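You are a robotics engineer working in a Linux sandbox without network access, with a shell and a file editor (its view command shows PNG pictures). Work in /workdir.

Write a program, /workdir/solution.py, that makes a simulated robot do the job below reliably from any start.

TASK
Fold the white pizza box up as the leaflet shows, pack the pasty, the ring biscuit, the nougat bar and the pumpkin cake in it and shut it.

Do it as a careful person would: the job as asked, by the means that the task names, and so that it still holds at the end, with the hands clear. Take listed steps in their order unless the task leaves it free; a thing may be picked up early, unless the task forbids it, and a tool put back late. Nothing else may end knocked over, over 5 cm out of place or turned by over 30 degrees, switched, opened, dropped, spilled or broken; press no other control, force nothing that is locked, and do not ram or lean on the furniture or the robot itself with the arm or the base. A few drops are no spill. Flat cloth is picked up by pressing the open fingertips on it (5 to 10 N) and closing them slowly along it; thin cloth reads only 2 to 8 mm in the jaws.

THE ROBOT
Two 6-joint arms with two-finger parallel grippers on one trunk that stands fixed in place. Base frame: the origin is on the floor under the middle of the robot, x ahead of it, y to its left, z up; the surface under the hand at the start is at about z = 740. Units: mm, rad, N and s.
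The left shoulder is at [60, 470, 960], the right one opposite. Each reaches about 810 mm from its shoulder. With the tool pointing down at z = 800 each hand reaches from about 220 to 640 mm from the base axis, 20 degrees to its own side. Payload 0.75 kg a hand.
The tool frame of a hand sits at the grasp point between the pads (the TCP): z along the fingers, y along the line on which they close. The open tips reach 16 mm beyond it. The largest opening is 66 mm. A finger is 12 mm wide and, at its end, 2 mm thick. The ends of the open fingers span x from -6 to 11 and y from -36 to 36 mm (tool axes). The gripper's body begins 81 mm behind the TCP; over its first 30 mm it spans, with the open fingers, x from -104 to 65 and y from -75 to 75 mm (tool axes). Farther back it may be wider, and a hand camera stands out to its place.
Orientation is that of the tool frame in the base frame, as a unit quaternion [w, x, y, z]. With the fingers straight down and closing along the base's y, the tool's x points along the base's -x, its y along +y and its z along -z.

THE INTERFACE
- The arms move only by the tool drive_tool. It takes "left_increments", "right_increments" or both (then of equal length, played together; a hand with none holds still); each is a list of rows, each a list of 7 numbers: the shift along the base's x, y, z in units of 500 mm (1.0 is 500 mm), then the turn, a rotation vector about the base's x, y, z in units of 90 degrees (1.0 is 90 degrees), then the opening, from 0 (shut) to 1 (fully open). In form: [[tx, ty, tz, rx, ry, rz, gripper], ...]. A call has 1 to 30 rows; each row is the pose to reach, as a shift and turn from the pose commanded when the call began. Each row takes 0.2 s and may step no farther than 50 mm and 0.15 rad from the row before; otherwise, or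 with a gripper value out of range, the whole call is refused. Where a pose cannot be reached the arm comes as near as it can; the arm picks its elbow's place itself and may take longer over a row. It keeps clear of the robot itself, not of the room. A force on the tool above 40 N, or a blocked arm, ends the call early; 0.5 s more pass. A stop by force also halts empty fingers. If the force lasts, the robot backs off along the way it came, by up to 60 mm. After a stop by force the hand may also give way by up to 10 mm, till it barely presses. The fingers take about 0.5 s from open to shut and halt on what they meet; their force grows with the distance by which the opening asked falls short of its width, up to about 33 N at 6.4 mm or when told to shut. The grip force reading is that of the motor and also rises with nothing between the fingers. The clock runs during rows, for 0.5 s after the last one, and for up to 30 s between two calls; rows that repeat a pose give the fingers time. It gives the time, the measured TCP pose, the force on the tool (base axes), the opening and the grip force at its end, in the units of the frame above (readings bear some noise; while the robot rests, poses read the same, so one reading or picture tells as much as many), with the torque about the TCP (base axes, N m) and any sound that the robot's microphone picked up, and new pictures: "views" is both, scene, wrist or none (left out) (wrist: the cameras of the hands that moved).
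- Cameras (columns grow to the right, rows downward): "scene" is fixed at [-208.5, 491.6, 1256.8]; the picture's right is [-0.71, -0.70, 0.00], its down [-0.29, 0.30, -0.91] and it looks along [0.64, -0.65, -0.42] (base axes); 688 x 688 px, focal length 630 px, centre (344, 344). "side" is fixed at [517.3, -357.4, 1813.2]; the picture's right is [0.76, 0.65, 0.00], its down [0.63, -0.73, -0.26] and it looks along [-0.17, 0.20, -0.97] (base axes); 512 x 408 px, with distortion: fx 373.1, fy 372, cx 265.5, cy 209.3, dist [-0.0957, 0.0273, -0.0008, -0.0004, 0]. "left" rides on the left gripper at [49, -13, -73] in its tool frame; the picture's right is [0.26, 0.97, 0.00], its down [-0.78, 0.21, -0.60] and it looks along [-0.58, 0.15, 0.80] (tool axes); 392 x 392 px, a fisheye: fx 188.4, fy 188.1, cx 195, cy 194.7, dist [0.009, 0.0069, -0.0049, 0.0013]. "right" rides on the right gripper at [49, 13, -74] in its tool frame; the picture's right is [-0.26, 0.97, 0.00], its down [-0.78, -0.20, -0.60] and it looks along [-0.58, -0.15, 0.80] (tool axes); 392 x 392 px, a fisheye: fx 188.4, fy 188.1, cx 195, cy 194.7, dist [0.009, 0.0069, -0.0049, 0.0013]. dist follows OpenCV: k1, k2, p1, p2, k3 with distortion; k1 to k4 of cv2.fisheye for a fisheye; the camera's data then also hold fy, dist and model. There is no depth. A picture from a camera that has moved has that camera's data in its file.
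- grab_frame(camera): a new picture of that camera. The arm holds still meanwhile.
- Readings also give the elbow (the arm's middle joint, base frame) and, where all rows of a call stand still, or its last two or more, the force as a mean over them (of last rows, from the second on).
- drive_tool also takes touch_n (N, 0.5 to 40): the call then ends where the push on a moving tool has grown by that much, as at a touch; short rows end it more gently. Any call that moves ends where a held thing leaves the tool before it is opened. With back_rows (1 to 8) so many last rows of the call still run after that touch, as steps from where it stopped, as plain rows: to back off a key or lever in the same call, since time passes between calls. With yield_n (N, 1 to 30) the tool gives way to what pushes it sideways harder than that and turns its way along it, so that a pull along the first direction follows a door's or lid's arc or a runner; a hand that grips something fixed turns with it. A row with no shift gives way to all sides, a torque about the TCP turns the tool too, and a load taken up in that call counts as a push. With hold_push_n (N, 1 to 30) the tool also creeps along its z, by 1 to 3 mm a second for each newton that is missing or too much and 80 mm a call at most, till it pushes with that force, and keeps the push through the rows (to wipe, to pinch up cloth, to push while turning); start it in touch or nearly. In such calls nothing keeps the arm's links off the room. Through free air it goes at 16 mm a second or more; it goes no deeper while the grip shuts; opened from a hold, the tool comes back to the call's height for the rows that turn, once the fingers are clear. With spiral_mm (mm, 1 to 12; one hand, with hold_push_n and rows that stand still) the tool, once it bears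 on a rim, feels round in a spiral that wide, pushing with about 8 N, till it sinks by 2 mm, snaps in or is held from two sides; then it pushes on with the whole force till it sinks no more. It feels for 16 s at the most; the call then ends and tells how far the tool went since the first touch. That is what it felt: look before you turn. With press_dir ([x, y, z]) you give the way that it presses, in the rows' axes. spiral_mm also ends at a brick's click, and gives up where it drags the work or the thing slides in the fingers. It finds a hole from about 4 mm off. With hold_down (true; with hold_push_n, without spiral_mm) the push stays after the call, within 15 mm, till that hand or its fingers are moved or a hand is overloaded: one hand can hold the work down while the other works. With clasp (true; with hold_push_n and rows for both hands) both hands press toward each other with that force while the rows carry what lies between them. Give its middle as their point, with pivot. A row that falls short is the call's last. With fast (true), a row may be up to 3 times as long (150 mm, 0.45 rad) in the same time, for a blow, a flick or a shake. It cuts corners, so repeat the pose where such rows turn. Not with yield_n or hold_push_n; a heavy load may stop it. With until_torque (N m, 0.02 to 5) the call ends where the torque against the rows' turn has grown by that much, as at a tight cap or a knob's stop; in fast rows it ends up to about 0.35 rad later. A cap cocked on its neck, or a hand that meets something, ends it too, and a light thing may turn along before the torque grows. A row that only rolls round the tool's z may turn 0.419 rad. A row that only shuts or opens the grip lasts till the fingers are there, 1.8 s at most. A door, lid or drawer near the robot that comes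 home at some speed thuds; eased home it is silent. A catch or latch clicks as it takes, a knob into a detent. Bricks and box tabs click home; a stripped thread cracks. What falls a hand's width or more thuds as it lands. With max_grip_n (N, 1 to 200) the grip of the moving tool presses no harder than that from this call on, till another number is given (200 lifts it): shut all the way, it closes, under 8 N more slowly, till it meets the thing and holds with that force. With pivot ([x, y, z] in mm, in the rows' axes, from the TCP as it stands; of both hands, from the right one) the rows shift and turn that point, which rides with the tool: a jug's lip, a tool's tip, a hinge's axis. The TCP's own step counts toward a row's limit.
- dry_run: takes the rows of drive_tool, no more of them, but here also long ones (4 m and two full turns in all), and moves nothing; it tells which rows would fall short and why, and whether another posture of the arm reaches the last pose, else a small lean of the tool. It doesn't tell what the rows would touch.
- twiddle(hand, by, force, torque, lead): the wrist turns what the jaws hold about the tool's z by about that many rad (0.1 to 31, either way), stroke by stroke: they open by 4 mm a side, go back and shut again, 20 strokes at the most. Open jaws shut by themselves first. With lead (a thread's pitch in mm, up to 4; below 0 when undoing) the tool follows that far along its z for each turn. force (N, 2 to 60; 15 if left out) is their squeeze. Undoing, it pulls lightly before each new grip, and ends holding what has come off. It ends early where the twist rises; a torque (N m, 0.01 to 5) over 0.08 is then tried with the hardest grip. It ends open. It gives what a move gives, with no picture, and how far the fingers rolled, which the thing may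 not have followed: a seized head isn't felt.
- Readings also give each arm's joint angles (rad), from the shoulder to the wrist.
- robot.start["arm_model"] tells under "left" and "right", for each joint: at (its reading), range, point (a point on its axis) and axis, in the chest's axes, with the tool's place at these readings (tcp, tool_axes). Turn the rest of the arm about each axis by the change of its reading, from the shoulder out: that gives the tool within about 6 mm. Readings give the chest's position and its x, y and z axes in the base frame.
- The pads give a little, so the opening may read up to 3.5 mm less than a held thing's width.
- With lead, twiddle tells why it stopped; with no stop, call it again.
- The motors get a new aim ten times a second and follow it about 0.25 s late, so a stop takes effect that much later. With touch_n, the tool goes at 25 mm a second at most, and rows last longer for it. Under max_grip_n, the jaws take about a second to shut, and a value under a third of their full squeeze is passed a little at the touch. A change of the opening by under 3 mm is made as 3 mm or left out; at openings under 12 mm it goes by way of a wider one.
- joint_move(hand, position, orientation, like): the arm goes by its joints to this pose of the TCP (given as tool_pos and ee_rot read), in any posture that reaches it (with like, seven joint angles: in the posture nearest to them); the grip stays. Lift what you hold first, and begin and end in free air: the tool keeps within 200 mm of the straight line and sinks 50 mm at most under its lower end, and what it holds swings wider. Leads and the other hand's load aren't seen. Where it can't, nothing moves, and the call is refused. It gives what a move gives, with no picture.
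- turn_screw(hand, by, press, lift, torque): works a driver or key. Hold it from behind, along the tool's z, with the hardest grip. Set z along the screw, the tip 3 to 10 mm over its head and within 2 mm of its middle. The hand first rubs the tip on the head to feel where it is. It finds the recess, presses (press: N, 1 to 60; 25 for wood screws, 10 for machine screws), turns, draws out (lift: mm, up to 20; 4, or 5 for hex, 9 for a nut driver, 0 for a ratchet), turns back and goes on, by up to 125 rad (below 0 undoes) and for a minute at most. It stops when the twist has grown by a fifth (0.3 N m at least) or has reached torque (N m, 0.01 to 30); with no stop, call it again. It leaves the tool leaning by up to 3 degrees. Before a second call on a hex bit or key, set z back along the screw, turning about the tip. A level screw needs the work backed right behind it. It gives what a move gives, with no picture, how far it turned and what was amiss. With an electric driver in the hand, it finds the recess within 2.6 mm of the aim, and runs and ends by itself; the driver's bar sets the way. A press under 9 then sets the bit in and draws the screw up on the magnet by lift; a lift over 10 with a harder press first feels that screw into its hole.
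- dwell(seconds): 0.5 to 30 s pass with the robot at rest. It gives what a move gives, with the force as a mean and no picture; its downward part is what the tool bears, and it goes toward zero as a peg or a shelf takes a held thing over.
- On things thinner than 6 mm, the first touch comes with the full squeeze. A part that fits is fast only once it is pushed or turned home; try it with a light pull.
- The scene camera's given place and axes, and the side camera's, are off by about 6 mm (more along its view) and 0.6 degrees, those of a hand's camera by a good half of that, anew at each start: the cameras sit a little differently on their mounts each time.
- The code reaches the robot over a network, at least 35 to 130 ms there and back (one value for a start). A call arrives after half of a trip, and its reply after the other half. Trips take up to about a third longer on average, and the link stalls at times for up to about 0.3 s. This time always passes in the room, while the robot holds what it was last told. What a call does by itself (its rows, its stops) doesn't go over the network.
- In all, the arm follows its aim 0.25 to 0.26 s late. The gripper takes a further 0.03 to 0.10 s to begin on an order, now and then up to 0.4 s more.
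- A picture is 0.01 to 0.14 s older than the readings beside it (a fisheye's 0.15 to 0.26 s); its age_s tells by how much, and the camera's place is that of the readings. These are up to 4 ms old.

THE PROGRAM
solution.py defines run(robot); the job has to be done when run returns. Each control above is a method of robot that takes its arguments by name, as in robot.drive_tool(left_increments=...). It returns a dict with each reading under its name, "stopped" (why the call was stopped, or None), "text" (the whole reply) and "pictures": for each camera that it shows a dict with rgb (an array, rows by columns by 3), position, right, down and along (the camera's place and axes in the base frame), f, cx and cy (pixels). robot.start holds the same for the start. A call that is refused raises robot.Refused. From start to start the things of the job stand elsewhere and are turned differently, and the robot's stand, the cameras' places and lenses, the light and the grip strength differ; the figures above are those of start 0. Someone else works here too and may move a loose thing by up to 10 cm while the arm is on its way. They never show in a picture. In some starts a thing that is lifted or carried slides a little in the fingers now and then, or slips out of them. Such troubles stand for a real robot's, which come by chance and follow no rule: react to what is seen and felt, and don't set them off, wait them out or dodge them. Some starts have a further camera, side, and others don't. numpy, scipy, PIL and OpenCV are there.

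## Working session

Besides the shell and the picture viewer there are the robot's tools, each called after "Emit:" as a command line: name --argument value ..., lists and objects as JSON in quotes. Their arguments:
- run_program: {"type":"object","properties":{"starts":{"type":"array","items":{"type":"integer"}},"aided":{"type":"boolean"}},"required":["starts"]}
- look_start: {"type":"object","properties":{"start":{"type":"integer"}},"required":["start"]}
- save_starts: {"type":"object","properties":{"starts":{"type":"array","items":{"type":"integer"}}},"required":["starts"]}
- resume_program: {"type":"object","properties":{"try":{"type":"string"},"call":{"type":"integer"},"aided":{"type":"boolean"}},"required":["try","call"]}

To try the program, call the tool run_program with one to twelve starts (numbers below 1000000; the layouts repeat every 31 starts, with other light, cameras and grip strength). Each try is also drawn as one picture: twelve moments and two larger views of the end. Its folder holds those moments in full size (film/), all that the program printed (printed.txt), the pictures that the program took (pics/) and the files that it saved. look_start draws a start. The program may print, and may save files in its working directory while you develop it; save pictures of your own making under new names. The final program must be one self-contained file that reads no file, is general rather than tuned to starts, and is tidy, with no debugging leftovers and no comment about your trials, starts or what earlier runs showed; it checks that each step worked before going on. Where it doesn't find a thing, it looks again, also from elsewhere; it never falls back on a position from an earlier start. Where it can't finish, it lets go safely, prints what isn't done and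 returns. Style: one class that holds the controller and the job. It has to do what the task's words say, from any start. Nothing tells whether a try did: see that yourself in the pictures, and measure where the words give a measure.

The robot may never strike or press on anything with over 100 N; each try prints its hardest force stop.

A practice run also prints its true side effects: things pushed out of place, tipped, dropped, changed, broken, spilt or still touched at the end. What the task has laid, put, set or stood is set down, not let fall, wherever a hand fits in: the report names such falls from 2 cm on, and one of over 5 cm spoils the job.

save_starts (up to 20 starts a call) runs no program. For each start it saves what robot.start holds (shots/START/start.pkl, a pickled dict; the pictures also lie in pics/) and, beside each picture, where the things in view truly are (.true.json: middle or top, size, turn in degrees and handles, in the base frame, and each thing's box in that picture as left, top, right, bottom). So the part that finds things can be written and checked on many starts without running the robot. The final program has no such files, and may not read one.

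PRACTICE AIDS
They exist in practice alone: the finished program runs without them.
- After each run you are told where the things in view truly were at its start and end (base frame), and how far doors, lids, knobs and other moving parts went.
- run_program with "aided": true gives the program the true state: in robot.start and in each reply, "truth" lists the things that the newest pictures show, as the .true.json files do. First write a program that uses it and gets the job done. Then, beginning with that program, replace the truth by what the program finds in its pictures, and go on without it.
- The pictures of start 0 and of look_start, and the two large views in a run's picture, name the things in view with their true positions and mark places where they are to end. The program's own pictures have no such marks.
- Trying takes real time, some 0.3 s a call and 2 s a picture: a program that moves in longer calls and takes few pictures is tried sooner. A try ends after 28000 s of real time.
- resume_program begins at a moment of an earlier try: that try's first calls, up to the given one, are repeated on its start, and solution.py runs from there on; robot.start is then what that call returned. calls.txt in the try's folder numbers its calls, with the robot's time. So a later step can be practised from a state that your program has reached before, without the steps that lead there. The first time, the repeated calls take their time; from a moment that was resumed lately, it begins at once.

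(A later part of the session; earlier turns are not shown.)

```bash
cd /workdir; cat runs/095_start310/out.txt; cat dev/p_geo.py
```

```text
^^^^^^^^^^^^^^^^^^^^^^^^^^^^^^^^^^^^
  File "/workdir/dev/packer.py", line 546, in fit_outline
    panel, points, px, normal = silhouette(picture, T, angles)
                                ~~~~~~~~~~^^^^^^^^^^^^^^^^^^^^
  File "/workdir/dev/packer.py", line 502, in silhouette
    eyes = np.array([inv(T @ P)[2, 3] for P in panel_poses(angles).values()])
                     ~~~^^^^^^^
  File "/workdir/dev/packer.py", line 73, in inv
    return pose(T[:3, :3].T, -T[:3, :3].T @ T[:3, 3])
                ~^^^^^^^^
IndexError: too many indices for array: array is 1-dimensional, but 2 were indexed

"""Folds the pizza box, packs the four foods in it and shuts it.

Units are mm, N and s; angles of panels and of the hand's lean are in degrees. Poses are 4 x 4 matrices.
The box frame has its origin under the middle of the base, x toward the left side and y toward the front wall.
"""
import re
from contextlib import suppress
from functools import partial
from itertools import product

import cv2
import numpy as np
from scipy.ndimage import map_coordinates
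from scipy.optimize import least_squares
from scipy.spatial.transform import Rotation

rad, deg, norm = np.radians, np.degrees, np.linalg.norm
TABLE = 740.0
PLATFORM_FRONT, PLATFORM_TOP = 165.0, 833.0
DOWN = np.diag([-1.0, 1.0, -1.0])


# ---------------------------------------------------------------- geometry

def rx(a):
    return np.array([[1, 0, 0], [0, np.cos(a), -np.sin(a)], [0, np.sin(a), np.cos(a)]])


def ry(a):
    return np.array([[np.cos(a), 0, np.sin(a)], [0, 1, 0], [-np.sin(a), 0, np.cos(a)]])


def rz(a):
    return np.array([[np.cos(a), -np.sin(a), 0], [np.sin(a), np.cos(a), 0], [0, 0, 1]])


def rexp(vector):
    return cv2.Rodrigues(np.array(vector, float))[0]


def rlog(R):
    return Rotation.from_matrix(R).as_rotvec()


def pose(R=np.eye(3), p=(0, 0, 0)):
    T = np.eye(4)
    T[:3, :3], T[:3, 3] = R, p
    return T


def planar(x, y, angle, z=0.0):
    return pose(rz(rad(angle)), [x, y, z])


def raised(T, z):
    return planar(0, 0, 0, z) @ T


def heading(T):
    return deg(np.arctan2(T[1, 0], T[0, 0]))


def twist(x):
    """The pose of a shift x[:3] and a turn x[3:6]."""
    return pose(rexp(x[3:6]), x[:3])


def untwist(T):
    return np.r_[T[:3, 3], rlog(T[:3, :3])]


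def inv(T):
    return pose(T[:3, :3].T, -T[:3, :3].T @ T[:3, 3])


def apply(T, points):
    return np.asarray(points, float) @ T[:3, :3].T + T[:3, 3]


def apply_all(poses, points):
    """The points as each of several poses places them."""
    return points @ poses[:, :3, :3].transpose(0, 2, 1) + poses[:, None, :3, 3]


def unit(v):
    return np.asarray(v, float) / (norm(v, axis=-1, keepdims=True) + 1e-12)


def lifted(points, z):
    points = np.asarray(points, float)
    return np.concatenate([points, np.full(points.shape[:-1] + (1,), z)], -1)


def apart(A, B):
    """Distance and angle (rad) between two poses."""
    return norm(A[:3, 3] - B[:3, 3]), norm(rlog(B[:3, :3] @ A[:3, :3].T))


def blend(A, B, s):
    return pose(rexp(rlog(B[:3, :3] @ A[:3, :3].T) * s) @ A[:3, :3], A[:3, 3] + (B[:3, 3] - A[:3, 3]) * s)


def between(A, B, step, turn):
    """Poses from A (left out) to B in steps no longer than step and turn (rad)."""
    d, a = apart(A, B)
    n = int(max(d / step, a / turn)) + 1
    return [blend(A, B, i / n) for i in range(1, n + 1)]


# ---------------------------------------------------------------- arms

SIGN = {'left': -1, 'right': 1}
OTHER = {'left': 'right', 'right': 'left'}
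SHOULDER = {'left': np.array([60, 470, 960.0]), 'right': np.array([60, -470, 960.0])}
UPPER_ARM, FOREARM, HAND = np.array([59.55, 0, 300]), 300.0, 199.7
LIMITS = np.array([[-3.054, 3.054], [-1.815, 1.2217], [0.035, 3.106], [-3.054, 3.054], [-1.832, 2.199],
                   [-3.054, 3.054]])
BAND = np.array([3.5, 9.5, 9, 4, 5.5, 3]) * 1e-3      # rad by which friction makes each joint trail
SAG = np.array([0, 55, 23, 80, 85, 0]) * 1e-3         # rad of sag for each metre of the hand's lever
STIFFNESS = np.array([150, 210, 210, 100, 150, 100.0])  # N m / rad
# Spread of an arm's unknown errors: joint zeros, place of its base, place of its camera.
ARM_SPREAD = np.r_[[0.04] * 6, [3.0] * 3, [0.006] * 3, [3.5] * 3, [0.007] * 3]
TIP = np.array([2.5, 0, 16])                          # between the fingertips, in the tool frame
OPEN = 66.0
PRESS, EASY = 20.0, 12.0                              # N with which a fingertip holds the card down, or lightly
# Corners of a finger in the tool frame, y counted outward from its pad's end.
FINGER = np.array([[x, y, z] for xs, ys, z in (((-2, 7), (0, 2), 16), ((-27, 27), (5, 24), -41),
                                               ((-27, 27), (5, 40), -70)) for x in xs for y in ys], float)
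# Corners of the gripper's rail, its two camera brackets and the wrist.
BODY = np.array([[x, side * y, z] for side in (1, -1) for x, y, z in (
    (-30, 75, -70), (30, 75, -70), (65, 25, -75), (-100, 22, -102), (-104, 22, -128), (-45, 45, -200), (45, 45, -200))])


def hand_points(gap, count=6):
    """Points on the outside of the hand, in the tool frame."""
    fingers = np.vstack([FINGER * [1, side, 1] + [0, side * gap / 2, 0] for side in (1, -1)]).reshape(2, 3, 4, 3)
    return np.vstack([np.linspace(fingers[:, :2], fingers[:, 1:], count, endpoint=False).reshape(-1, 3), BODY])


def chain(hand, q):
    """Tool pose, and a point on and the direction of each joint's axis."""
    s = SIGN[hand]
    R1 = rz(s * q[0])
    R2 = R1 @ ry(q[1])
    R3 = R2 @ ry(q[2])
    R4 = R3 @ rz(s * q[3])
    R5 = R4 @ ry(q[4])
    elbow = SHOULDER[hand] + R2 @ UPPER_ARM
    wrist = elbow + R3[:, 2] * FOREARM
    points = np.array([SHOULDER[hand], SHOULDER[hand], elbow, wrist, wrist, wrist])
    axes = np.array([s * R1[:, 2], R1[:, 1], R1[:, 1], s * R3[:, 2], R4[:, 1], s * R5[:, 2]])
    return pose(R5 @ rz(s * q[5]), wrist + R5[:, 2] * HAND), points, axes


def forward(hand, q):
    return chain(hand, q)[0]


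def jacobian(hand, q):
    T, points, axes = chain(hand, q)
    return np.cross(axes, T[:3, 3] - points).T


def levers(hand, q):
    """The lever (m) of the hand's weight about each joint."""
    T, points, axes = chain(hand, q)
    return (np.cross((T[:3, 3] + points[3]) / 2 - points, [0, 0, -1]) * axes).sum(1) / 1000


def inverse(hand, T):
    """Joint angles with the elbow up, or None where the pose is too far."""
    s = SIGN[hand]
    w = T[:3, 3] - T[:3, 2] * HAND - SHOULDER[hand]
    d, upper, bend = norm(w), norm(UPPER_ARM), np.arctan2(UPPER_ARM[0], UPPER_ARM[2])
    if not 150 < d < upper + FOREARM:
        return None
    azimuth = np.arctan2(w[1], w[0])
    q1 = np.arctan2(np.hypot(w[0], w[1]), w[2]) - np.arccos((upper**2 + d**2 - FOREARM**2) / (2 * upper * d)) - bend
    q2 = np.pi - np.arccos((upper**2 + FOREARM**2 - d**2) / (2 * FOREARM * upper)) + bend
    M = (rz(azimuth) @ ry(q1 + q2)).T @ T[:3, :3]
    return np.array([s * azimuth, q1, q2, s * np.arctan2(M[1, 2], M[0, 2]), np.arccos(np.clip(M[2, 2], -1, 1)),
                     s * np.arctan2(M[2, 1], -M[2, 0])])


def wrist_bend(offsets, fingers):
    """The angle between forearm and fingers, for wrists at these offsets from the shoulder."""
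    d, level = norm(offsets, axis=-1), unit(offsets * [1, 1, 0])
    cosine = (FOREARM**2 + d**2 - UPPER_ARM @ UPPER_ARM) / (2 * FOREARM * d)
    pitch = np.arccos(offsets[..., 2] / d) + np.arccos(np.clip(cosine, -1, 1))
    return np.arccos(np.clip(np.sin(pitch) * (level * fingers).sum(-1) + np.cos(pitch) * fingers[..., 2], -1, 1))


def true_tool(hand, q, errors):
    return pose(rexp(errors[9:12]), errors[6:9]) @ forward(hand, q + errors[:6])


# ---------------------------------------------------------------- the blank

def mirrored(outline):
    return [(-u, v) for u, v in outline][::-1]


HALF_WIDTH, HALF_LENGTH, WALL, CARD = 91.3, 95.6, 50.8, 2.0
SIDE = [(HALF_WIDTH, -92.8), (142.1, -92.8), (142.1, 92.8), (HALF_WIDTH, 92.8)]
FRONT_EAR = [(94, 92.8), (140.6, 92.8), (140.6, 132.5), (129.5, 153.2), (94, 153.2)]
BACK_EAR = [(94, -92.8), (94, -149.2), (129.5, -149.2), (140.6, -128.5), (140.6, -92.8)]
TABBED_EDGE = [(85.8, 201.4), (69, 201.4), (67, 203.7), (34, 203.7), (32, 201.4)]
WING = [(87.1, -151), (87.1, -322.5), (131, -305), (131, -197.4), (124.5, -183.5), (115, -169.5), (103, -157.5)]
# Each panel of the flat blank: parent, a point on its crease, the crease's direction, outline (anticlockwise).
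PANELS = {
    'base': (None, (0, 0), (1, 0), [(-HALF_WIDTH, -HALF_LENGTH), (HALF_WIDTH, -HALF_LENGTH),
                                    (HALF_WIDTH, HALF_LENGTH), (-HALF_WIDTH, HALF_LENGTH)]),
    'left side': ('base', (HALF_WIDTH, 0), (0, -1), SIDE),
    'right side': ('base', (-HALF_WIDTH, 0), (0, 1), mirrored(SIDE)),
    'left front ear': ('left side', (117, 92.8), (1, 0), FRONT_EAR),
    'right front ear': ('right side', (-117, 92.8), (1, 0), mirrored(FRONT_EAR)),
    'left back ear': ('left side', (117, -92.8), (-1, 0), BACK_EAR),
    'right back ear': ('right side', (-117, -92.8), (-1, 0), mirrored(BACK_EAR)),
    'front wall': ('base', (0, HALF_LENGTH), (1, 0),
                   [(-92.3, HALF_LENGTH), (92.3, HALF_LENGTH), (92.3, 146.3), (-92.3, 146.3)]),
    'wall top': ('front wall', (0, 146.3), (1, 0), [(-89.4, 146.3), (89.4, 146.3), (89.4, 152), (-89.4, 152)]),
    'inner wall': ('wall top', (0, 152), (1, 0), [(-89.4, 152), (89.4, 152)] + TABBED_EDGE + mirrored(TABBED_EDGE)),
    'back wall': ('base', (0, -HALF_LENGTH), (-1, 0),
                  [(-92.3, -146.3), (92.3, -146.3), (92.3, -HALF_LENGTH), (-92.3, -HALF_LENGTH)]),
    'lid': ('back wall', (0, -146.3), (-1, 0), [(-87.1, -329), (87.1, -329), (87.1, -146.3), (-87.1, -146.3)]),
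    'left lid wing': ('lid', (87.1, -237), (0, -1), WING),
    'right lid wing': ('lid', (-87.1, -237), (0, 1), mirrored(WING)),
    'lid flap': ('lid', (0, -329), (-1, 0), [(-71.6, -371), (71.6, -371), (83, -329), (-83, -329)]),
}
TRAY, TRAY_FLOOR, LEAFLET = (290.0, 170.0), 4.0, 420.0
LEAFLET_FACE = [(-6, -215, 0), (-6, 215, 0), (130, 215, 270), (130, -215, 270)]
# Each food: length, width, height, and its place in the box.
FOODS = {'pasty': (76, 40, 20, (33, -40)), 'nougat bar': (80, 30, 18, (-36, -40)),
         'pumpkin cake': (60, 34, 20, (36, 37)), 'ring biscuit': (55, 55, 18, (-27, 36))}
# Weights of red, green and blue that set each food off from the tray; the most telling ones come first.
TINTS = {'pumpkin cake': (0.86, -1, 0.17), 'ring biscuit': (0.39, -1, 0.87), 'pasty': (0.81, -1, 0.25),
         'nougat bar': (0.59, -1, 0.62)}
SOFT_GRIP = 3.5
CLEARLY = 0.9                                         # how well a food has to stand out to count as seen
HOME = (400, -200, 3)                                 # where the box stands best for both arms


def panel_poses(angles):
    """Where each panel goes from its place in the flat blank, for these angles of the creases."""
    poses = {'base': np.eye(4)}
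    for name, (parent, point, axis, _) in PANELS.items():
        if parent:
            R, p = rexp(lifted(axis, 0) * rad(angles.get(name, 0.0))), lifted(point, CARD / 2)
            poses[name] = poses[parent] @ pose(R, p - R @ p)
    return poses


def crease(name):
    """The frame of a panel's crease in the flat blank: x runs out along the panel, z up."""
    _, point, axis, _ = PANELS[name]
    return planar(*point, deg(np.arctan2(axis[0], -axis[1])))


def springback(peak):
    """The angle at which a crease rests after it was bent so far."""
    return max(0.595 * (peak - 14.5), 0.0)


def pushing_gap(length, inside, angle, lean):
    """The opening at which the outer finger holds a panel at an angle, the inner one being so far inside its crease."""
    x, z = rz(-rad(lean))[:2, :2] @ [inside + length * np.cos(rad(angle)), length * np.sin(rad(angle))]
    return max(x - z * np.tan(rad(6)), (inside * np.sin(rad(angle)) + CARD / 2) / np.sin(rad(angle - lean)))


def along_outline(outline, step):
    """Points along a polygon, with its direction at each."""
    corners = np.array(outline, float)
    points, directions = [], []
    for a, b in zip(corners, np.roll(corners, -1, 0)):
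        n = max(int(norm(b - a) / step), 1)
        points += [a + (b - a) * (i + 0.5) / n for i in range(n)]
        directions += [unit(b - a)] * n
    return np.array(points), np.array(directions)


def dense(outline):
    corners = np.array(outline, float)
    return np.vstack([np.linspace(a, b, 8, endpoint=False) for a, b in zip(corners, np.roll(corners, -1, 0))])


RIMS = [along_outline(panel[3], 5.0) for panel in PANELS.values()]
RIM_PANEL = np.concatenate([[i] * len(points) for i, (points, _) in enumerate(RIMS)])
RIM_POINT, RIM_DIRECTION = (np.vstack(part) for part in zip(*RIMS))
FACES = {name: lifted(dense(panel[3]), CARD / 2) for name, panel in PANELS.items()}


# ---------------------------------------------------------------- hand poses at the box

# Swing and opening with which the hand folds an ear in, and with which it bends it on toward its side wall.
EAR_SWING = ((-5, 66), (-20, 48), (-12, 24), (30, 14), (70, 22), (74, 45), (72, 64))
EAR_PRESS = ((0, 30), (30, 22), (70, 24), (72, 45), (68, 62))


def astride(x, y, z, lean, opening, turn, tilt=0.0):
    """Tool pose in a crease's frame with the inner fingertip at x, y, z and the other one outward of it.

    lean tips the hand inward, tilt along the crease; turn (1 or -1) picks the way round.
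    """
    R = rx(-rad(tilt)) @ ry(-rad(lean)) @ rz(rad(90 * turn)) @ DOWN
    return pose(R, np.array([x, y, z]) - R @ (TIP + [0, turn * opening / 2, 0]))


def abreast(x, y, z, lean, turn=1):
    """Tool pose in a crease's frame with both fingertips along the crease, about x, y, z; lean tips it outward."""
    R = ry(rad(lean)) @ rz(rad(90 - 90 * turn)) @ DOWN
    return pose(R, np.array([x, y, z]) - R @ TIP)


def straddling(name, inside, turn, lean, opening, z=0, slant=0):
    """One fingertip on the card so far inside a crease, the other one outward of it."""
    return crease(name) @ astride(slant * max(z - 6, 0) - inside, 0, CARD + z, lean, opening, turn)


def folding(name, length):
    """For each way round, poses that the hand goes through in folding a panel up."""
    return {turn: [straddling(name, 62 - length, turn, lean, 58) for lean in (-2, 14, 22, 30, 38, 48)]
            + [straddling(name, min(length - 2, 45), turn, lean, 29) for lean in (20, 29, 38)] for turn in (1, -1)}


def at_ear(name, turn, swing, opening, z=0, out=0):
    """One fingertip on the flat wall beside an ear, the other one swung round it toward the base."""
    right, back = 1 - 2 * ('right' in name), 1 - 2 * ('back' in name)
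    frame = planar(right * (37.3 + out + 0.25 * max(z - 6, 0)), back * 132.8, 90 - right * (90 + back * swing))
    return frame @ astride(0, 0, CARD + z, 3.5, opening, turn)


def caging(inside, lean, opening, z=0):
    """The right hand astride the front wall, toward its far end."""
    return crease('front wall') @ astride(-inside, -45, CARD + z, lean, opening, -1)


def hooking(x, z, opening):
< truncated lines 350-516 >
...NEL, points)
    px = project(picture, seen)
    ahead = project(picture, rim_points(T, angles, RIM_PANEL, points + lifted(RIM_DIRECTION, 0))) - px
    normal = unit(np.c_[ahead[:, 1], -ahead[:, 0]])
    mask = box_mask(picture, T, angles).astype(np.float32)
    cover = sample(mask, (px[:, None] + normal[:, None] * np.array([-6, -4, -2, 2, 4, 6])[:, None] + 0.25) * 2)
    before, behind = cover[:, :3].mean(1), cover[:, 3:].mean(1)
    normal *= np.sign(before - behind)[:, None]
    spaced = np.diff(np.floor(np.cumsum(norm(ahead, axis=1)) * 2), prepend=-1) > 0
    steep = unit(seen) @ T[:3, 2] < -0.36
    ok = (np.abs(before - behind) > 0.9) & in_view(picture, px) & spaced & steep
    return RIM_PANEL[ok], points[ok], px[ok], normal[ok]


def card_edges(picture, px, normal, reach):
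    """Along each normal, the offset of the clearest step from white card to table, and whether there is one."""
    s = np.arange(-reach - 4, reach + 4.01, 0.5)
    line = px[:, None] + normal[:, None] * s[None, :, None]
    r, b = sample(picture['smooth'][..., 0], line), sample(picture['smooth'][..., 2], line)
    whiteness = b / (r + 8)
    fall = b[:, 2:-6] - b[:, 6:-2]
    likely = (r[:, 8:] > 0.4 * r[:, :-8]) & (r[:, 8:] > 50) & (whiteness[:, :-8] > whiteness[:, 8:] + 0.06)
    score = fall * likely * (1 - 0.3 * np.abs(s[4:-4]) / reach)
    rows, best = np.arange(len(px))[:, None], 4 + np.argmax(score[:, 4:-4], 1)[:, None]
    near = np.arange(-3, 4)
    weight = np.maximum(fall[rows, best + near] - 0.4 * fall[rows, best], 0)
    offset = s[best[:, 0] + 4] + (weight * near * 0.5).sum(1) / (weight.sum(1) + 1e-6)
    return offset, score[rows, best][:, 0] > 14


def fit_outline(pictures, place, spread, reaches):
    """Fits the box's silhouette to pictures.

    place(x) gives the box's pose in each camera's frame, and its angles; x starts at zero, with this spread.
    Returns x, its covariance, the number of points that lie on an edge, and their share of all.
    """
    spread = np.r_[spread, 0.4]                       # the last one: pixels by which glare widens the card
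    x, information, hits, share = np.zeros(len(spread)), np.eye(len(spread)), 0, 0.0
    for reach in reaches:
        poses, angles = place(x[:-1] * spread[:-1])
        edges, tried = [], 0
        for picture, T in zip(pictures, poses):
            panel, points, px, normal = silhouette(picture, T, angles)
            offset, found = card_edges(picture, px, normal, reach)
            target, tried = px + normal * offset[:, None], tried + len(px)
            found &= in_view(picture, target)
            edges.append((picture, panel[found], points[found], target[found], normal[found]))
        if tried < 20:
            break

        def misses(y):
            poses, angles = place(y[:-1] * spread[:-1])
            return y[-1] * spread[-1] + np.concatenate([
                ((project(picture, rim_points(T, angles, panel, points)) - target) * normal).sum(1)
                for T, (picture, panel, points, target, normal) in zip(poses, edges)])

        miss = misses(x)
        J = np.array([misses(x + 0.02 * e) - miss for e in np.eye(len(x))]).T / 0.02
        step = np.zeros(len(x))
        for scale in np.maximum(reach * np.array([0.6, 0.4, 0.25, 0.17, 0.17, 0.17]), 0.5):
            weight = 1 / (1 + ((miss + J @ step) / scale) ** 2) / (0.6 + scale) ** 2
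            information = J.T @ (J * weight[:, None])
            step = np.linalg.solve(information + np.eye(len(x)), -J.T @ (miss * weight) - x)
        x = x + step
        hits = int((np.abs(miss + J @ step) < 1).sum())
        share = hits / tried
    covariance = np.linalg.inv(information + np.diag([1e-6] * (len(x) - 1) + [1])) * np.outer(spread, spread)
    return x[:-1] * spread[:-1], covariance[:-1, :-1], hits, share


def agreement(views, box, angles):
    """How well the box's silhouette lies on edges: points that do count for it, the others against it."""
    total = 0
    for picture, camera in views:
        _, _, px, normal = silhouette(picture, inv(camera) @ box, angles)
        offset, found = card_edges(picture, px, normal, 4)
        total += (found * np.maximum(1 - (offset / 3.5) ** 2, 0) - 0.5).sum()
    return total


def refit_box(views, box, angles, doubt, loose, reaches):
    """The box's place and angles as pictures show them, and the share of its silhouette that lies on edges."""
    def place(x):
        moved, slips = box @ planar(*x[:3]), x[3 + len(angles):].reshape(-1, 6)
        return ([twist(slip) @ inv(camera) @ moved for (_, camera), slip in zip(views, slips)],
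                {name: angle + change for (name, angle), change in zip(angles.items(), x[3:])})

    spread = [loose, loose, loose / 3] + [doubt[name] for name in angles] + ([0.5] * 3 + [0.002] * 3) * len(views)
    x, _, _, share = fit_outline([picture for picture, _ in views], place, spread, reaches)
    return box @ planar(*x[:3]), place(x)[1], share


def track_box(views, box, angles, doubt):
    """Like refit_box, but tries the whole range of each crease whose angle is in much doubt."""
    box, _, _ = refit_box(views, box, angles, doubt, 10, (16, 10, 6, 4))
    angles = dict(angles)
    for name in [name for name in angles if doubt[name] > 9]:
        tries = angles[name] + np.arange(-2 * doubt[name], 1.6 * doubt[name], 4)
        angles[name] = max(tries[(tries > -40 * ('ear' in name) - 4) & (tries < 105)], key=lambda angle: agreement(
            views, box, {**angles, name: angle}) - 3 * ((angle - angles[name]) / doubt[name]) ** 2)
    return refit_box(views, box, angles, {name: min(doubt[name], 6) for name in angles}, 3, (5, 4, 3))


def grid(x_range, y_range, cell):
    return np.arange(*x_range, cell), np.arange(*y_range, cell)


def stacked_views(views, height, xs, ys):
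    """Top views of a level plane from several pictures; not a number where a picture shows it badly."""
    images = []
    for picture, camera in views:
        image, seen = top_view(picture, camera, planar(0, 0, 0, height), xs, ys)
        seen &= np.hypot(*np.meshgrid(xs - camera[0, 3], ys - camera[1, 3])) < 1.7 * (camera[2, 3] - height)
        images.append(np.where(seen[..., None], image, np.nan))
    return np.array(images)


def quantile(stack, share):
    """A quantile along the first axis, leaving out what is not a number."""
    index = np.int32((np.isfinite(stack).sum(0) - 1).clip(0) * share + 0.5)
    return np.take_along_axis(np.sort(stack, 0), index[None], 0)[0]


def whiteness(image):
    return image[..., 2] / (image[..., 0] + 8)


def drawn(shapes, xs, ys):
    """A mask of polygons on a grid."""
    mask = np.zeros((len(ys), len(xs)), np.uint8)
    for shape in shapes:
        cv2.fillPoly(mask, [np.int32((shape[:, :2] - [xs[0], ys[0]]) / (xs[1] - xs[0]) * 8)], 1, shift=3)
    return mask


def matches(image, xs, ys, shapes, band, angles):
    """For each angle, the place where an image is highest on the shapes and lowest round them; best first."""
    cell = xs[1] - xs[0]
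    half = int((max(norm(shape[:, :2], axis=1).max() for shape in shapes) + band) / cell) + 1
    span, found = np.arange(-half, half + 1) * cell, []
    for angle in angles:
        inside = drawn([apply(planar(0, 0, angle), shape) for shape in shapes], span, span)
        around = cv2.dilate(inside, cv2.getStructuringElement(cv2.MORPH_ELLIPSE, (2 * int(band / cell) + 1,) * 2)) - inside
        score = cv2.filter2D(np.float32(np.nan_to_num(image)), -1, np.float32(inside / inside.sum() - around / around.sum()),
                             borderType=cv2.BORDER_CONSTANT)
        row, column = np.unravel_index(np.argmax(score), score.shape)
        found.append((score[row, column], planar(xs[column], ys[row], angle, TABLE)))
    return sorted(found, key=lambda item: -item[0])


def rectangle(length, width):
    return np.array([[1, 1, 0], [-1, 1, 0], [-1, -1, 0], [1, -1, 0]]) * [length / 2, width / 2, 0]


def box_shapes(angles):
    return [apply(P, FACES[name]) for name, P in panel_poses(angles).items()]


def box_candidates(picture, camera, angles, count):
    """Places on the table where the picture looks most like the box, best first."""
    xs, ys = grid((-150, 1150), (-1000, 600), 8.0)
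    image, seen = top_view(picture, camera, planar(0, 0, 0, TABLE), xs, ys)
    seen &= image[..., 0] > 70
    if seen.sum() < 500:
        return []
    low, high = np.percentile(whiteness(image)[seen], [25, 95])
    card = np.clip(3 * (2 * whiteness(image) - low - high) / (high - low + 0.05), -1, 1) * seen
    best = []
    for _, B in matches(card, xs, ys, box_shapes(angles), 36, range(-60, 61, 4)):
        if all(apart(B, other)[0] > 40 or apart(B, other)[1] > 0.12 for other in best):
            best.append(B)
    return best[:count]


def edge_field(stack, faint):
    """Where top views agree on an edge: its direction of rise as a complex number, at most 1 in size."""
    down, across = np.gradient(stack, axis=(1, 2))
    rise = np.nan_to_num(across + 1j * down)
    return (rise / (np.abs(rise) + faint)).sum(0) / (np.isfinite(across + down).sum(0) + 0.5)


def match_outline(field, xs, ys, points, directions, angles, order=1):
    """Score and place where an outline lies best on an edge field that rises inward; its worse half counts.

    With order 2 the field holds doubled directions, which are the same for a rise and a fall.
    """
    cell = xs[1] - xs[0]
    half, best = int(norm(points, axis=1).max() / cell) + 2, (-1, None)
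    images = [cv2.GaussianBlur(np.float32(image), (0, 0), 0.7) for image in (field.real, field.imag)]
    for angle in angles:
        turn, score = np.exp(1j * rad(angle)), np.inf
        for part in np.array_split(np.arange(len(points)), 2):
            at, kernel = points[part] @ [1, 1j] * turn / cell, np.zeros((2 * half + 1,) * 2, complex)
            np.add.at(kernel, (np.int32(at.imag + half + 0.5), np.int32(at.real + half + 0.5)),
                      (directions[part] @ [1j, -1] * turn) ** order / len(part))
            score = np.minimum(score, sum(cv2.filter2D(image, -1, np.float32(weights), borderType=cv2.BORDER_CONSTANT)
                                          for image, weights in zip(images, (kernel.real, kernel.imag))))
        row, column = np.unravel_index(np.argmax(score), score.shape)
        if score[row, column] > best[0]:
            best = (score[row, column], planar(xs[column], ys[row], angle, TABLE))
    return best


def find_tray(views):
    """The middle of the dark tray, x along it, or None."""
    xs, ys = grid((100, 950), (-250, 500), 4.0)
    field = edge_field(-np.log(stacked_views(views, TABLE + 7, xs, ys)[..., 0] + 10), 0.1)
    score, tray = match_outline(field, xs, ys, *along_outline(rectangle(*TRAY)[:, :2], 4), range(0, 180, 2))
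    return tray if score > 0.12 else None


def survey(views, box):
    """The x of the table's near edge, and the middle of the leaflet's foot (x pointing behind it), if it is near."""
    xs, ys = grid((60, 1000), (-750, 350), 4.0)
    stack = stacked_views(views, TABLE, xs, ys)
    rise = edge_field(np.log(stack[..., 0] + 10), 0.1).real[(ys > -450) & (ys < 200)].mean(0)
    edge = xs[np.argmax(np.convolve(rise, np.ones(3), 'same') * (xs < box[0, 3] - 90))]
    blank = cv2.dilate(drawn([apply(box, shape) for shape in box_shapes({})], xs, ys), np.ones((3, 3), np.uint8))
    field = edge_field(whiteness(stack), 0.04) * (blank == 0) * (xs > box[0, 3])
    points, directions = along_outline(rectangle(LEAFLET, LEAFLET)[:, :2] + [LEAFLET / 2, 0], 4)
    low = points[:, 0] < 40
    score, leaflet = match_outline(field, xs, ys, points[low], directions[low], range(-45, 46))
    return edge, leaflet if score > 0.2 else planar(xs[-1], 0, 0, TABLE)


def food_shape(name, x, y):
    """Whether points of a food's frame lie on it."""
    length, width = FOODS[name][:2]
    if name == 'ring biscuit':
        return np.abs(np.hypot(x, y) - length / 3) < length / 6
    if name == 'pasty':
        return (y > -width / 2) & (np.hypot(2 * x / length, y / width + 0.5) < 1)
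    return (np.abs(x) < length / 2) & (np.abs(y) < width / 2)


def clear_of(foods, points, margin):
    """Which points keep a margin from all of these foods, given by name and pose."""
    return np.all([(np.abs(apply(inv(food), points)[..., :2]) > np.divide(FOODS[name][:2], 2) + margin).any(-1)
                   for name, food in foods.items()], 0)


def food_masks(name, angle, cell, boxed):
    """A food's shape on a small grid, then the parts of its surroundings from which it has to stand out."""
    span = np.arange(-int(54 / cell), int(54 / cell) + 1) * cell
    at = (span + 1j * span[:, None]) * np.exp(-1j * rad(angle))
    inside = np.uint8(food_shape(name, at.real, at.imag))
    around = cv2.dilate(inside, cv2.getStructuringElement(cv2.MORPH_ELLIPSE, (2 * int(8 / cell) + 1,) * 2)) - inside
    if name == 'ring biscuit':
        return [inside, np.abs(at) < 8] + [around * (np.abs(at) > 20)] * (not boxed)
    return [inside, around * (at.imag + at.real / 3 > 0), around * (at.imag + at.real / 3 < 0)]


def standing_out(image, masks):
    """At each place, how far an image is higher under the first mask than under all others, against its grain."""
    seen, value, parts = np.float32(np.isfinite(image)), np.float32(np.nan_to_num(image)), []
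    for mask in masks:
        share, total, squares = (cv2.filter2D(layer, -1, np.float32(mask / mask.sum()), borderType=cv2.BORDER_CONSTANT)
                                 for layer in (seen, value, value**2))
        mean = total / (share + 1e-3)
        parts.append((share, mean, np.abs(squares / (share + 1e-3) - mean**2)))
    share, mean, variance = np.moveaxis(parts, 1, 0)
    contrast = mean[0] - (mean[1:].max(0) + mean[1:].mean(0)) / 2
    return contrast / np.sqrt(variance[0] + variance[1:].mean(0) + 100) * np.clip(share.min(0) / 0.5, 0, 1)


def find_food(name, views, middle, reach, taken, boxed=False):
    """How clearly a food shows within reach of a place and away from the taken ones, and where it lies."""
    length, width, height, _ = FOODS[name]
    turns = np.arange(0, {'ring biscuit': 1, 'pasty': 360}.get(name, 180), 10)
    weights = TINTS[name] if not boxed else (0.4, 0, -0.4) if length > width else (0.1, 0.1, 0.1)
    for cell in (3.0, 1.0):
        xs, ys = grid(*(middle[:2, None] + np.array([-1, 1]) * (reach + 56)), cell)
        tint = quantile(stacked_views(views, TABLE + TRAY_FLOOR + height / 2, xs, ys) @ weights, 0.5)
        points = np.dstack(np.meshgrid(xs, ys))
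        allowed = (norm(points - middle[:2], axis=2) <= reach) & clear_of(taken, lifted(points, 0), 10)
        scores = np.array([standing_out(tint, food_masks(name, turn, cell, boxed)) * allowed for turn in turns])
        best = np.unravel_index(np.argmax(scores), scores.shape)
        middle, reach, turn = points[best[1:]], 5, turns[best[0]]
        turns = turn + np.arange(-8, 9, 2) * (length > width)
    return scores[best], planar(*middle, turn, TABLE)
```

```bash
cd /workdir; cat dev/p_see.py; cat dev/har.py
```

```text
    # ------------------------------------------------------------ calibrating

    def picture(self, name):
        """A new picture of a camera, and where that camera is."""
        return self.view(name, self.call('grab_frame', camera=name)['pictures'][name])

    def view(self, name, picture):
        """A picture, with a smoothed copy and the part of it that is worth looking at, and its camera's pose."""
        if name in SIGN:
            camera, clear = self.camera(name), clear_part(picture, inv(self.mount[name]), self.gap(name))
        else:
            camera, clear = camera_pose(picture), np.ones(picture['rgb'].shape[:2], np.uint8)
        picture = dict(picture, clear=clear, smooth=cv2.GaussianBlur(np.float32(picture['rgb']), (0, 0), 0.7))
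        if self.leaflet is not None:
            blank_out(picture, inv(camera) @ self.leaflet, LEAFLET_FACE)
        return picture, camera

    def fit_freely(self, picture, camera, box):
        """The box's pose in the camera's frame, trusting neither: pose, covariance, hits, share."""
        start = inv(camera) @ box
        x, _, _, _ = fit_outline(picture, lambda x: (twist(x[:6]) @ start @ planar(*x[6:]), self.angles),
                                 [8] * 3 + [0.04] * 3 + [20, 20, 4], (22, 15, 10, 6))
        start = twist(x[:6]) @ start @ planar(*x[6:])
        x, covariance, hits, share = fit_outline(picture, lambda x: (twist(x) @ start, self.angles),
                                                 [10] * 3 + [0.04] * 3, (4, 3, 3))
        return twist(x) @ start, covariance, hits, share

    def search_box(self, views):
        """Finds the box anywhere on the table, roughly. Returns whether it did."""
        best = (0, None)
        for picture, camera in views:
            for box in box_candidates(picture, camera, self.angles, 3):
                T, _, hits, share = self.fit_freely(picture, camera, box)
                found = camera @ T
                if share > 0.45 and hits > best[0] and found[2, 2] > 0.98 and abs(found[2, 3] - TABLE) < 45:
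                    best = (hits, planar(*found[:2, 3], heading(found), TABLE))
        if best[0] > 80:
            self.box = best[1]
        return best[0] > 80

    def adjust(self, sights):
        """Fits the arms' errors and the box's place to sights of the box. Returns each sight's misfit."""
        hands = sorted({sight[0] for sight in sights})
        whiten = [np.linalg.inv(np.linalg.cholesky(covariance + np.diag([0.4] * 3 + [0.0015] * 3) ** 2))
                  for _, _, _, covariance in sights]

        def residuals(x):
            box = planar(*x[:3], TABLE)
            errors = dict(zip(hands, x[3:].reshape(-1, 18) * ARM_SPREAD))
            parts = []
            for (hand, q, T, _), W in zip(sights, whiten):
                camera = true_tool(hand, q, errors[hand]) @ self.mount[hand] @ twist(errors[hand][12:])
                parts.append(W @ untwist(T @ inv(box) @ camera))
            return np.concatenate(parts + [x[3:]])

        x = np.concatenate([self.box[:2, 3], [heading(self.box)]] + [self.errors[hand] / ARM_SPREAD for hand in hands])
        fit = least_squares(residuals, x, loss='soft_l1', f_scale=2.0, max_nfev=30)
        self.box = planar(*fit.x[:3], TABLE)
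        self.errors.update(zip(hands, fit.x[3:].reshape(-1, 18) * ARM_SPREAD))
        return norm(fit.fun[:6 * len(sights)].reshape(-1, 6), axis=1)

    def viewpoints(self, hand):
        """Varied tool poses from which a hand's camera sees the blank."""
        if hand == 'right':
            anchor = self.box
            plan = [(0, -60, 210, 0, 0, 0), (0, 40, 150, -45, 0, 25), (-20, 60, 170, -90, -25, 0),
                    (0, -40, 130, -90, 28, 0), (0, -150, 150, -110, 0, -20), (-40, -260, 140, 20, 0, 0),
                    (0, -250, 150, 90, -15, -20), (-20, -120, 130, 90, 28, 0), (0, -30, 140, 100, -28, 0),
                    (0, 20, 140, 140, 0, -25), (-30, -80, 130, 170, 0, 0), (-60, -30, 130, 0, -10, -30)]
        else:
            front = apply(self.box, [0, 120, 0])
            anchor = planar(np.clip(front[0] - 40, 300, 420), max(front[1] + 40, 20), 0, TABLE)
            plan = [(0, 80, 230, -90, 0, 0), (-40, 0, 150, -60, 0, 10), (0, -60, 130, -20, -10, 25),
                    (40, -70, 150, -130, -25, 25), (0, -40, 130, -90, 10, 30), (100, 60, 190, -110, -20, 10),
                    (-40, 120, 180, -75, 10, -10), (-20, -80, 140, -160, -10, 30)]
        for x, y, height, turn, lean_x, lean_y in plan:
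            R = rexp(rad([-lean_y, lean_x, 0])) @ rz(rad(turn)) @ DOWN
            p = apply(anchor, [x, y, height])
            p[0] = max(p[0], 290 - min(lean_x, 0) * 1.5)
            for _ in range(8):
                if self.reach(hand, pose(R, p)) is not None:
                    yield pose(R, p)
                    break
                p[:2] += 15 * unit((SHOULDER[hand] - p)[:2])

    def calibrate(self):
        """Learns from pictures of the flat blank how the hands truly stand against their readings.

        Returns those pictures, each with its camera's pose.
        """
        views = [self.view(name, picture) for name, picture in self.robot.start['pictures'].items()]
        for hand in SIGN:
            self.synchronise(hand)
        self.park('left')
        if not self.search_box(views):
            self.find_box()
        for _ in range(3):
            sights, pictures = [], []
            for hand in ('right', 'left'):
                for T in list(self.viewpoints(hand)):
                    self.travel(hand, T)
                    picture, camera = self.picture(hand)
                    pictures.append((picture, hand, self.joints(hand)))
                    seen, covariance, hits, share = self.fit_freely(picture, camera, self.box)
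                    if hits > 50 and share > 0.5:
                        sights.append((hand, self.joints(hand), seen, covariance))
                        misfit = self.adjust(sights)
                self.park(hand)
            good = [sight[0] for sight, miss in zip(sights, misfit) if miss < 6] if sights else []
            if good.count('right') >= 9 and good.count('left') >= 5:
                self.adjust([sight for sight, miss in zip(sights, misfit) if miss < 6])
                return [(picture, self.camera(hand, q)) for picture, hand, q in pictures]
            self.errors = {hand: np.zeros(18) for hand in SIGN}
            self.find_box()
        raise Trouble('the pictures of the blank do not agree')

    def find_box(self):
        """Looks for the box all over the table, from several places."""
        for y in (-300, -120, -450):
            self.travel('right', pose(DOWN, [340, y, TABLE + 260]), over=160)
            if self.search_box([self.picture(name) for name in self.robot.start['pictures'] if name != 'left']):
                return
        raise Trouble('the box is not to be seen')

    def look_round(self, views):
        """Finds the table's edge, the leaflet and the tray."""
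        self.edge, self.leaflet = survey(views, self.box)
        self.seek_tray(views)
        self.park('left')

    def seek_tray(self, views):
        """Looks for the tray all over the table. Returns the views."""
        for height in (220, 290):
            for x, y, turn in ((330, 140, 0), (470, 200, 0), (440, 120, -60)):
                self.travel('left', pose(rz(rad(turn)) @ DOWN, [x - height + 220, y, TABLE + height]), OPEN)
                views = views + [self.picture('left')]
            tray = find_tray(views)
            if tray is not None:
                self.tray = tray
                return views
        raise Trouble('the tray is not to be seen')

    # ------------------------------------------------------------ keeping track of things

    def look_down(self, hand, spots):
        """Views from these frames above the table, or from as near as the hand gets, each with it turned another way."""
        views, used = [], []
        for spot in spots:
            choices = []
            for turn in (0, 90, 180, -90):
                T = spot @ planar(0, 0, turn) @ pose(DOWN)
                T[0, 3] = max(T[0, 3], 260)
                for short in range(20):
                    if self.handy(hand, [T]):
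                        roll = abs(self.reach(hand, T)[5] - self.joints(hand)[5])
                        choices.append((20 * used.count(turn) + roll + 0.3 * short, turn, T))
                        break
                    T[:2, 3] += 15 * unit((SHOULDER[hand] - T[:3, 3])[:2])
            if choices:
                _, turn, T = min(choices)
                used.append(turn)
                self.travel(hand, T, OPEN)
                views.append(self.picture(hand))
        return views

    def expect(self, name, angle, doubt):
        self.angles[name], self.doubt[name] = angle, doubt

    def distrust(self):
        """Puts every crease in doubt that was worked on and isn't locked."""
        self.doubt = {name: doubt if doubt < 1 else max(doubt, 20) for name, doubt in self.doubt.items()}

    def height(self):
        """How high the box stands."""
        return rim_points(np.eye(4), self.angles, RIM_PANEL, lifted(RIM_POINT, 1))[:, 2].max()

    def locate(self, focus, beyond=None):
        """Takes the box's place and its doubtful angles from views above one or two points of it. Returns those."""
        self.park('left')
        over = 275 if self.angles.get('back wall', 0) > 10 else 175
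        spots = (focus, focus if beyond is None else beyond)
        views = self.look_down('right', [self.box @ planar(*spot, 0, over) for spot in spots])
        box, angles, share = track_box(views, self.box, self.angles, self.doubt)
        if share < 0.62:
            self.say(f'poor {share:.2f}')
            views += self.look_down('right', [self.box @ planar(0, y, 0, 275) for y in (60, -60, -180)])
            self.distrust()
            starts = [self.box]
            if self.search_box(views):
                starts.append(self.box)
            box, angles, share = max((track_box(views, start, self.angles, self.doubt) for start in starts),
                                     key=lambda fit: agreement(views, *fit[:2]))
        if share < 0.45:
            self.find_box()
            raise Trouble('the box does not look as it should')
        self.located(box, angles, share, views)
        self.box = box
        self.angles.update({name: angle for name, angle in angles.items() if self.doubt[name] > 3})
        self.doubt = {name: min(doubt, 3) for name, doubt in self.doubt.items()}
        return views

    def look_at_tray(self):
        """Finds the tray anew. Returns views of it."""
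        self.park('right')
        before = self.tray
        views = self.look_down('left', [before @ planar(x, 0, 0, 190) for x in (-70, 0, 70)])
        tray = find_tray(masked(views, self.box, self.angles))
        if tray is None or apart(tray, before)[0] > 50:
            views = self.seek_tray(masked(views, self.box, self.angles))
        else:
            self.tray = tray
        if apart(self.tray, before)[1] > np.pi / 2:
            self.tray = self.tray @ planar(0, 0, 180)
        return views

    def spot(self, name, views, middle, reach):
        """Notes where a food lies outside the box, if the views show it within reach of a place; says whether they do."""
        others = {other: food for other, food in self.foods.items() if other != name}
        score, food = find_food(name, masked(views, self.box, self.angles), middle[:3, 3], reach, others)
        self.spotted(name, score, food, reach)
        if score > CLEARLY:
            self.foods[name] = raised(food, TRAY_FLOOR * (self.off_tray(food[None, :3, 3]) < 0))
        return score > CLEARLY

    def find_foods(self, names):
        """Looks for these foods on the tray, then all round it and the box. Returns those that it doesn't find."""
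        views = self.look_at_tray()
        self.foods = {name: food for name, food in self.foods.items() if name not in names}
        missing = [name for name in TINTS if name in names and not self.spot(name, views, self.tray, 150)]
        if missing:
            middle = planar(*(self.tray + self.box)[:2, 3] / 2, 0, TABLE)
            views += self.look_down('left', [middle @ planar(x, y, 0, 200) for x in (-90, 90) for y in (-60, 160)])
        return [name for name in missing if not self.spot(name, views, middle, 350)]

    def find_packed(self, name, views):
        """Notes where a food lies in the box, if the views show it there; says whether they do."""
        others = {other: self.box @ T for other, T in self.packed.items()}
        score, food = find_food(name, masked(views, self.box, self.angles, True), self.box[:3, 3], 85, others, True)
        self.spotted(name, score, food, 0)
        seen = score > CLEARLY and np.abs(apply(inv(self.box), food[:3, 3])[:2]).max() < 76
        if seen:
            self.packed[name] = inv(self.box) @ food
        return seen
"""dev harness round packer.Packer"""
from packer import *
import packer,pickle,time,traceback,base
np.set_printoptions(precision=1,suppress=True,linewidth=200)
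OUTF=None
def say(*a,brief=True):
    global OUTF
    if OUTF is None: OUTF=open('out.txt','w'),open('full.txt','w')
    for f in OUTF[not brief:]: print(*a,file=f,flush=True)
def detail(*a): say(*a,brief=False)
SHORT={'left side':'Ls','right side':'Rs','left front ear':'Lf','right front ear':'Rf','left back ear':'Lb','right back ear':'Rb','front wall':'F','wall top':'A','inner wall':'B','back wall':'K','lid':'L','left lid wing':'Lw','right lid wing':'Rw','lid flap':'P'}
def SHOW(n):
    for k,v in(('side',('Ls','Rs','Lf','Lb','Rf','Rb')),('ear',('Ls','Rs','Lf','Lb','Rf','Rb')),('top',('F','A','B')),('front wall',('F','A','B','Ls','Rs','Lf','Rf')),('inner',('F','A','B','Ls','Rs','Lf','Rf'))):
        if k in n: return v
    return ('K','L','P','Lw','Rw')
class Dev(Packer):
    show=();snap=True;heard=''
    def __init__(s,robot,state=None):
        Dev.last=s;s.truth={};s.n=0;s.log=[];s.states={}
        if state:
            s.robot=robot;s.now={};s.unsure=set();s.__dict__.update(pickle.load(open(f'/workdir/runs/{state[0]}/states.pkl','rb'))[state[1]]);s.note(robot.start)
        else: super().__init__(robot)
    def note(s,r):
        super().note(r)
        for t in r.get('truth',[]): s.truth[t['name']]=t
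        if 'truth' in r: s.fresh={t['name']:t for t in r['truth']}
    def call(s,control,**k):
        r=super().call(control,**k);s.n+=1
        if r.get('stopped'): say('STOP',s.n,r['stopped'][11:].split('(the read')[0].split(';')[0].replace('the force on the tool passed its limit','F').replace('the held thing left the tool','slip'))
        for l in r.get('text','').split('\n'):
            if 'short' in l or 'reach' in l or 'sound' in l or 'hear' in l or 'microphone' in l: say('TEXT',s.n,l.replace('out of reach, approached as far as the arm can','')[:130])
        return r
    def picture(s,name):
        p,c=super().picture(name)
        s.log.append(dict(name=name,p={k:v for k,v in p.items() if k!='smooth'},cam=c,n=s.n,q={h:s.joints(h) for h in SIGN},tool={h:s.tool(h) for h in SIGN},gap={h:s.gap(h) for h in SIGN},truth=dict(s.truth),seen=set(getattr(s,'fresh',())),box=s.box,angles=dict(s.angles)));return p,c
    def mark(s,tag):
        s.states[s.n]=pickle.loads(pickle.dumps({k:v for k,v in s.__dict__.items() if k not in('robot','log','states','show')}));A=s.tangles();say('#',tag,s.n,f"t{s.now['t']:.0f}",*[f'{v}{A.get(k,0):.0f}' for k,v in SHORT.items() if v in s.show])
    def tangles(s): return {n[16:]:t['now'] for n,t in s.truth.items() if 'now' in t}
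    def tbox(s):
        F=getattr(s,'fresh',s.truth);W='white pizza box'
        if W not in F: return base.true_box(s.truth)
        b=F[W];a=rad((b['yaw'])%360-180);P=[[0,0]];Q=[b['centre'][:2]]
        for n,(par,pt,ax,_) in PANELS.items():
            t=F.get(W+' '+n)
            if t and (par=='base' or (abs(t['pivot'][2]-741)<.5 and n in('lid','lid flap','wall top','inner wall'))): P.append(pt);Q.append(t['pivot'][:2])
        P=np.array(P,float);Q=np.array(Q,float);p=P-P.mean(0);q=(Q-Q.mean(0))@rz(a)[:2,:2]
        a+=(p[:,0]*q[:,1]-p[:,1]*q[:,0]).sum()/((p*p).sum()+57**2)
        return pose(rz(a),[*(Q.mean(0)-rz(a)[:2,:2]@P.mean(0)),TABLE])
    def st(s,tag,hand='right',K=np.eye(4),flip=None):
        if 'white pizza box' not in s.truth: return detail(tag,s.gap(hand),s.now[hand+'_force'])
        b=s.tbox();A=s.tangles();T=inv(b@K)@s.tool(hand);g=s.gap(hand);a,c=sorted([apply(T,TIP+[0,k*g/2,0]) for k in(1,-1)],key=lambda p:p[0])
        detail(tag,a,c,'g',g,s.now[hand+'_grip_force'],'F',np.round(s.now[hand+'_force']),' '.join(f'{v}{A.get(k,0):.0f}'+'?'*('white pizza box '+k not in s.fresh) for k,v in SHORT.items() if v in s.show),'box',b[:2,3],round(heading(b)))
    def say(s,*a): say(*a)
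    def gauge(s):
        G=s.tbox()@inv(s.box)
        for k in SIGN: s.errors[k][6:12]=untwist(G@twist(s.errors[k][6:12]));s.aim[k]=s.tool(k)
        s.box=s.tbox();s.tray=G@s.tray;s.leaflet=G@s.leaflet;s.edge+=apply(G,[s.edge,-200,TABLE])[0]-s.edge
    def located(s,box,angles,share,views):
        n=len(views);tb=s.tbox();A=s.tangles();d=inv(tb)@box
        fresh=set().union(*[e['seen'] for e in s.log[-n:]])
        for e in s.log[-n:]: e.update(truth=dict(s.truth),fresh=fresh,tbox=tb,focus=1,doubt=dict(s.doubt),est=(box,angles,share))
        bad=[k for k in angles if s.doubt[k]>3 and abs(angles[k]-A.get(k,0))>(6 if 'ear' not in k else 28)]
        say('loc',s.n,np.r_[d[:2,3],heading(d)],f'{share:.2f}',*[f"{SHORT[k]}{A.get(k,0):.0f}>{v:.0f}" for k,v in angles.items() if s.doubt[k]>3],brief=bool(bad) or norm(d[:2,3])>3.5)
    def spotted(s,name,score,food,reach):
        t=s.truth[name];d=inv(planar(*t['centre'][:2],t['yaw']))@food
        say('spot',s.n,name[:4],reach,f'{score:.1f}',d[:2,3],round((heading(d)+90)%180-90),brief=bool(score<1.1 or norm(d[:2,3])>8))
    def land(s,hand,at,opening,force,high=75):
        if hand=='right' and high>50:
            s.travel(hand,at(high),opening);v=s.picture(hand);s.log[-1]['land']=1;p=v[0]
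            _,_,px,nn=silhouette(p,inv(v[1])@s.box,s.angles);detail('landview',len(px),f'{card_edges(p,px,nn,6)[1].mean() if len(px) else 0:.2f}')
        super().land(hand,at,opening,force,high)
    def go(s,first='',last=None):
        on=not first
        for name,f in s.steps():
            on=on or first in name
            if on:
                s.show=SHOW(name);detail('==',name);s.attempt(f);s.mark(''.join(w[:3].title() for w in name.split() if w!='the'))
                if last and last in name: return
    def food(s,tag,name):
        t=s.truth[name];T=s.tool('left');say(tag,'tip',apply(T,TIP),'lean',round(deg(np.arccos(-T[2,2]))),'g',s.gap('left'),s.now['left_grip_force'],t['centre'],t['yaw'],t['tilt'],'?'*(name not in s.fresh),'inbox',apply(inv(s.box),t['centre']),brief='False' in tag)
    def tell(s,tag,hand,name): s.st(tag,hand,crease(name))
    def save(s): pickle.dump(s.log,open('log.pkl','wb'));pickle.dump(s.states,open('states.pkl','wb'))
def main(f):
    def run(robot):
        try: f(robot)
        except Trouble as e: say('TROUBLE',Dev.last.n,e,[f.name for f in traceback.extract_tb(e.__traceback__)][3:])
        except Exception: say(traceback.format_exc()[-600:])
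        finally: Dev.last.save()
    return run
def adopt(robot,state):
    """a Dev from a state of the old framework (start 1, true gauge)"""
    import ctl
    c=Dev(robot,('036_start1',48));G=c.tbox0=base.true_box(pickle.load(open('/workdir/runs/036_start1/states.pkl','rb'))[48]['truth'])@inv(c.box)
    d=pickle.load(open(f'/workdir/runs/{state[0]}/states.pkl','rb'))[state[1]]
    c.truth=d['truth'];c.now.update(d['r']);c.note(robot.start);c.n=d['n']
    for h in SIGN: c.errors[h][6:12]=untwist(G@twist(c.errors[h][6:12]))
    c.command['right']=d['cmd']['right'];c.opening['right']=d['g']['right'];c.aim['right']=c.tool('right');c.bias['right']=d['bias']['right']
    c.synchronise('left');c.box=c.tbox();return c
```

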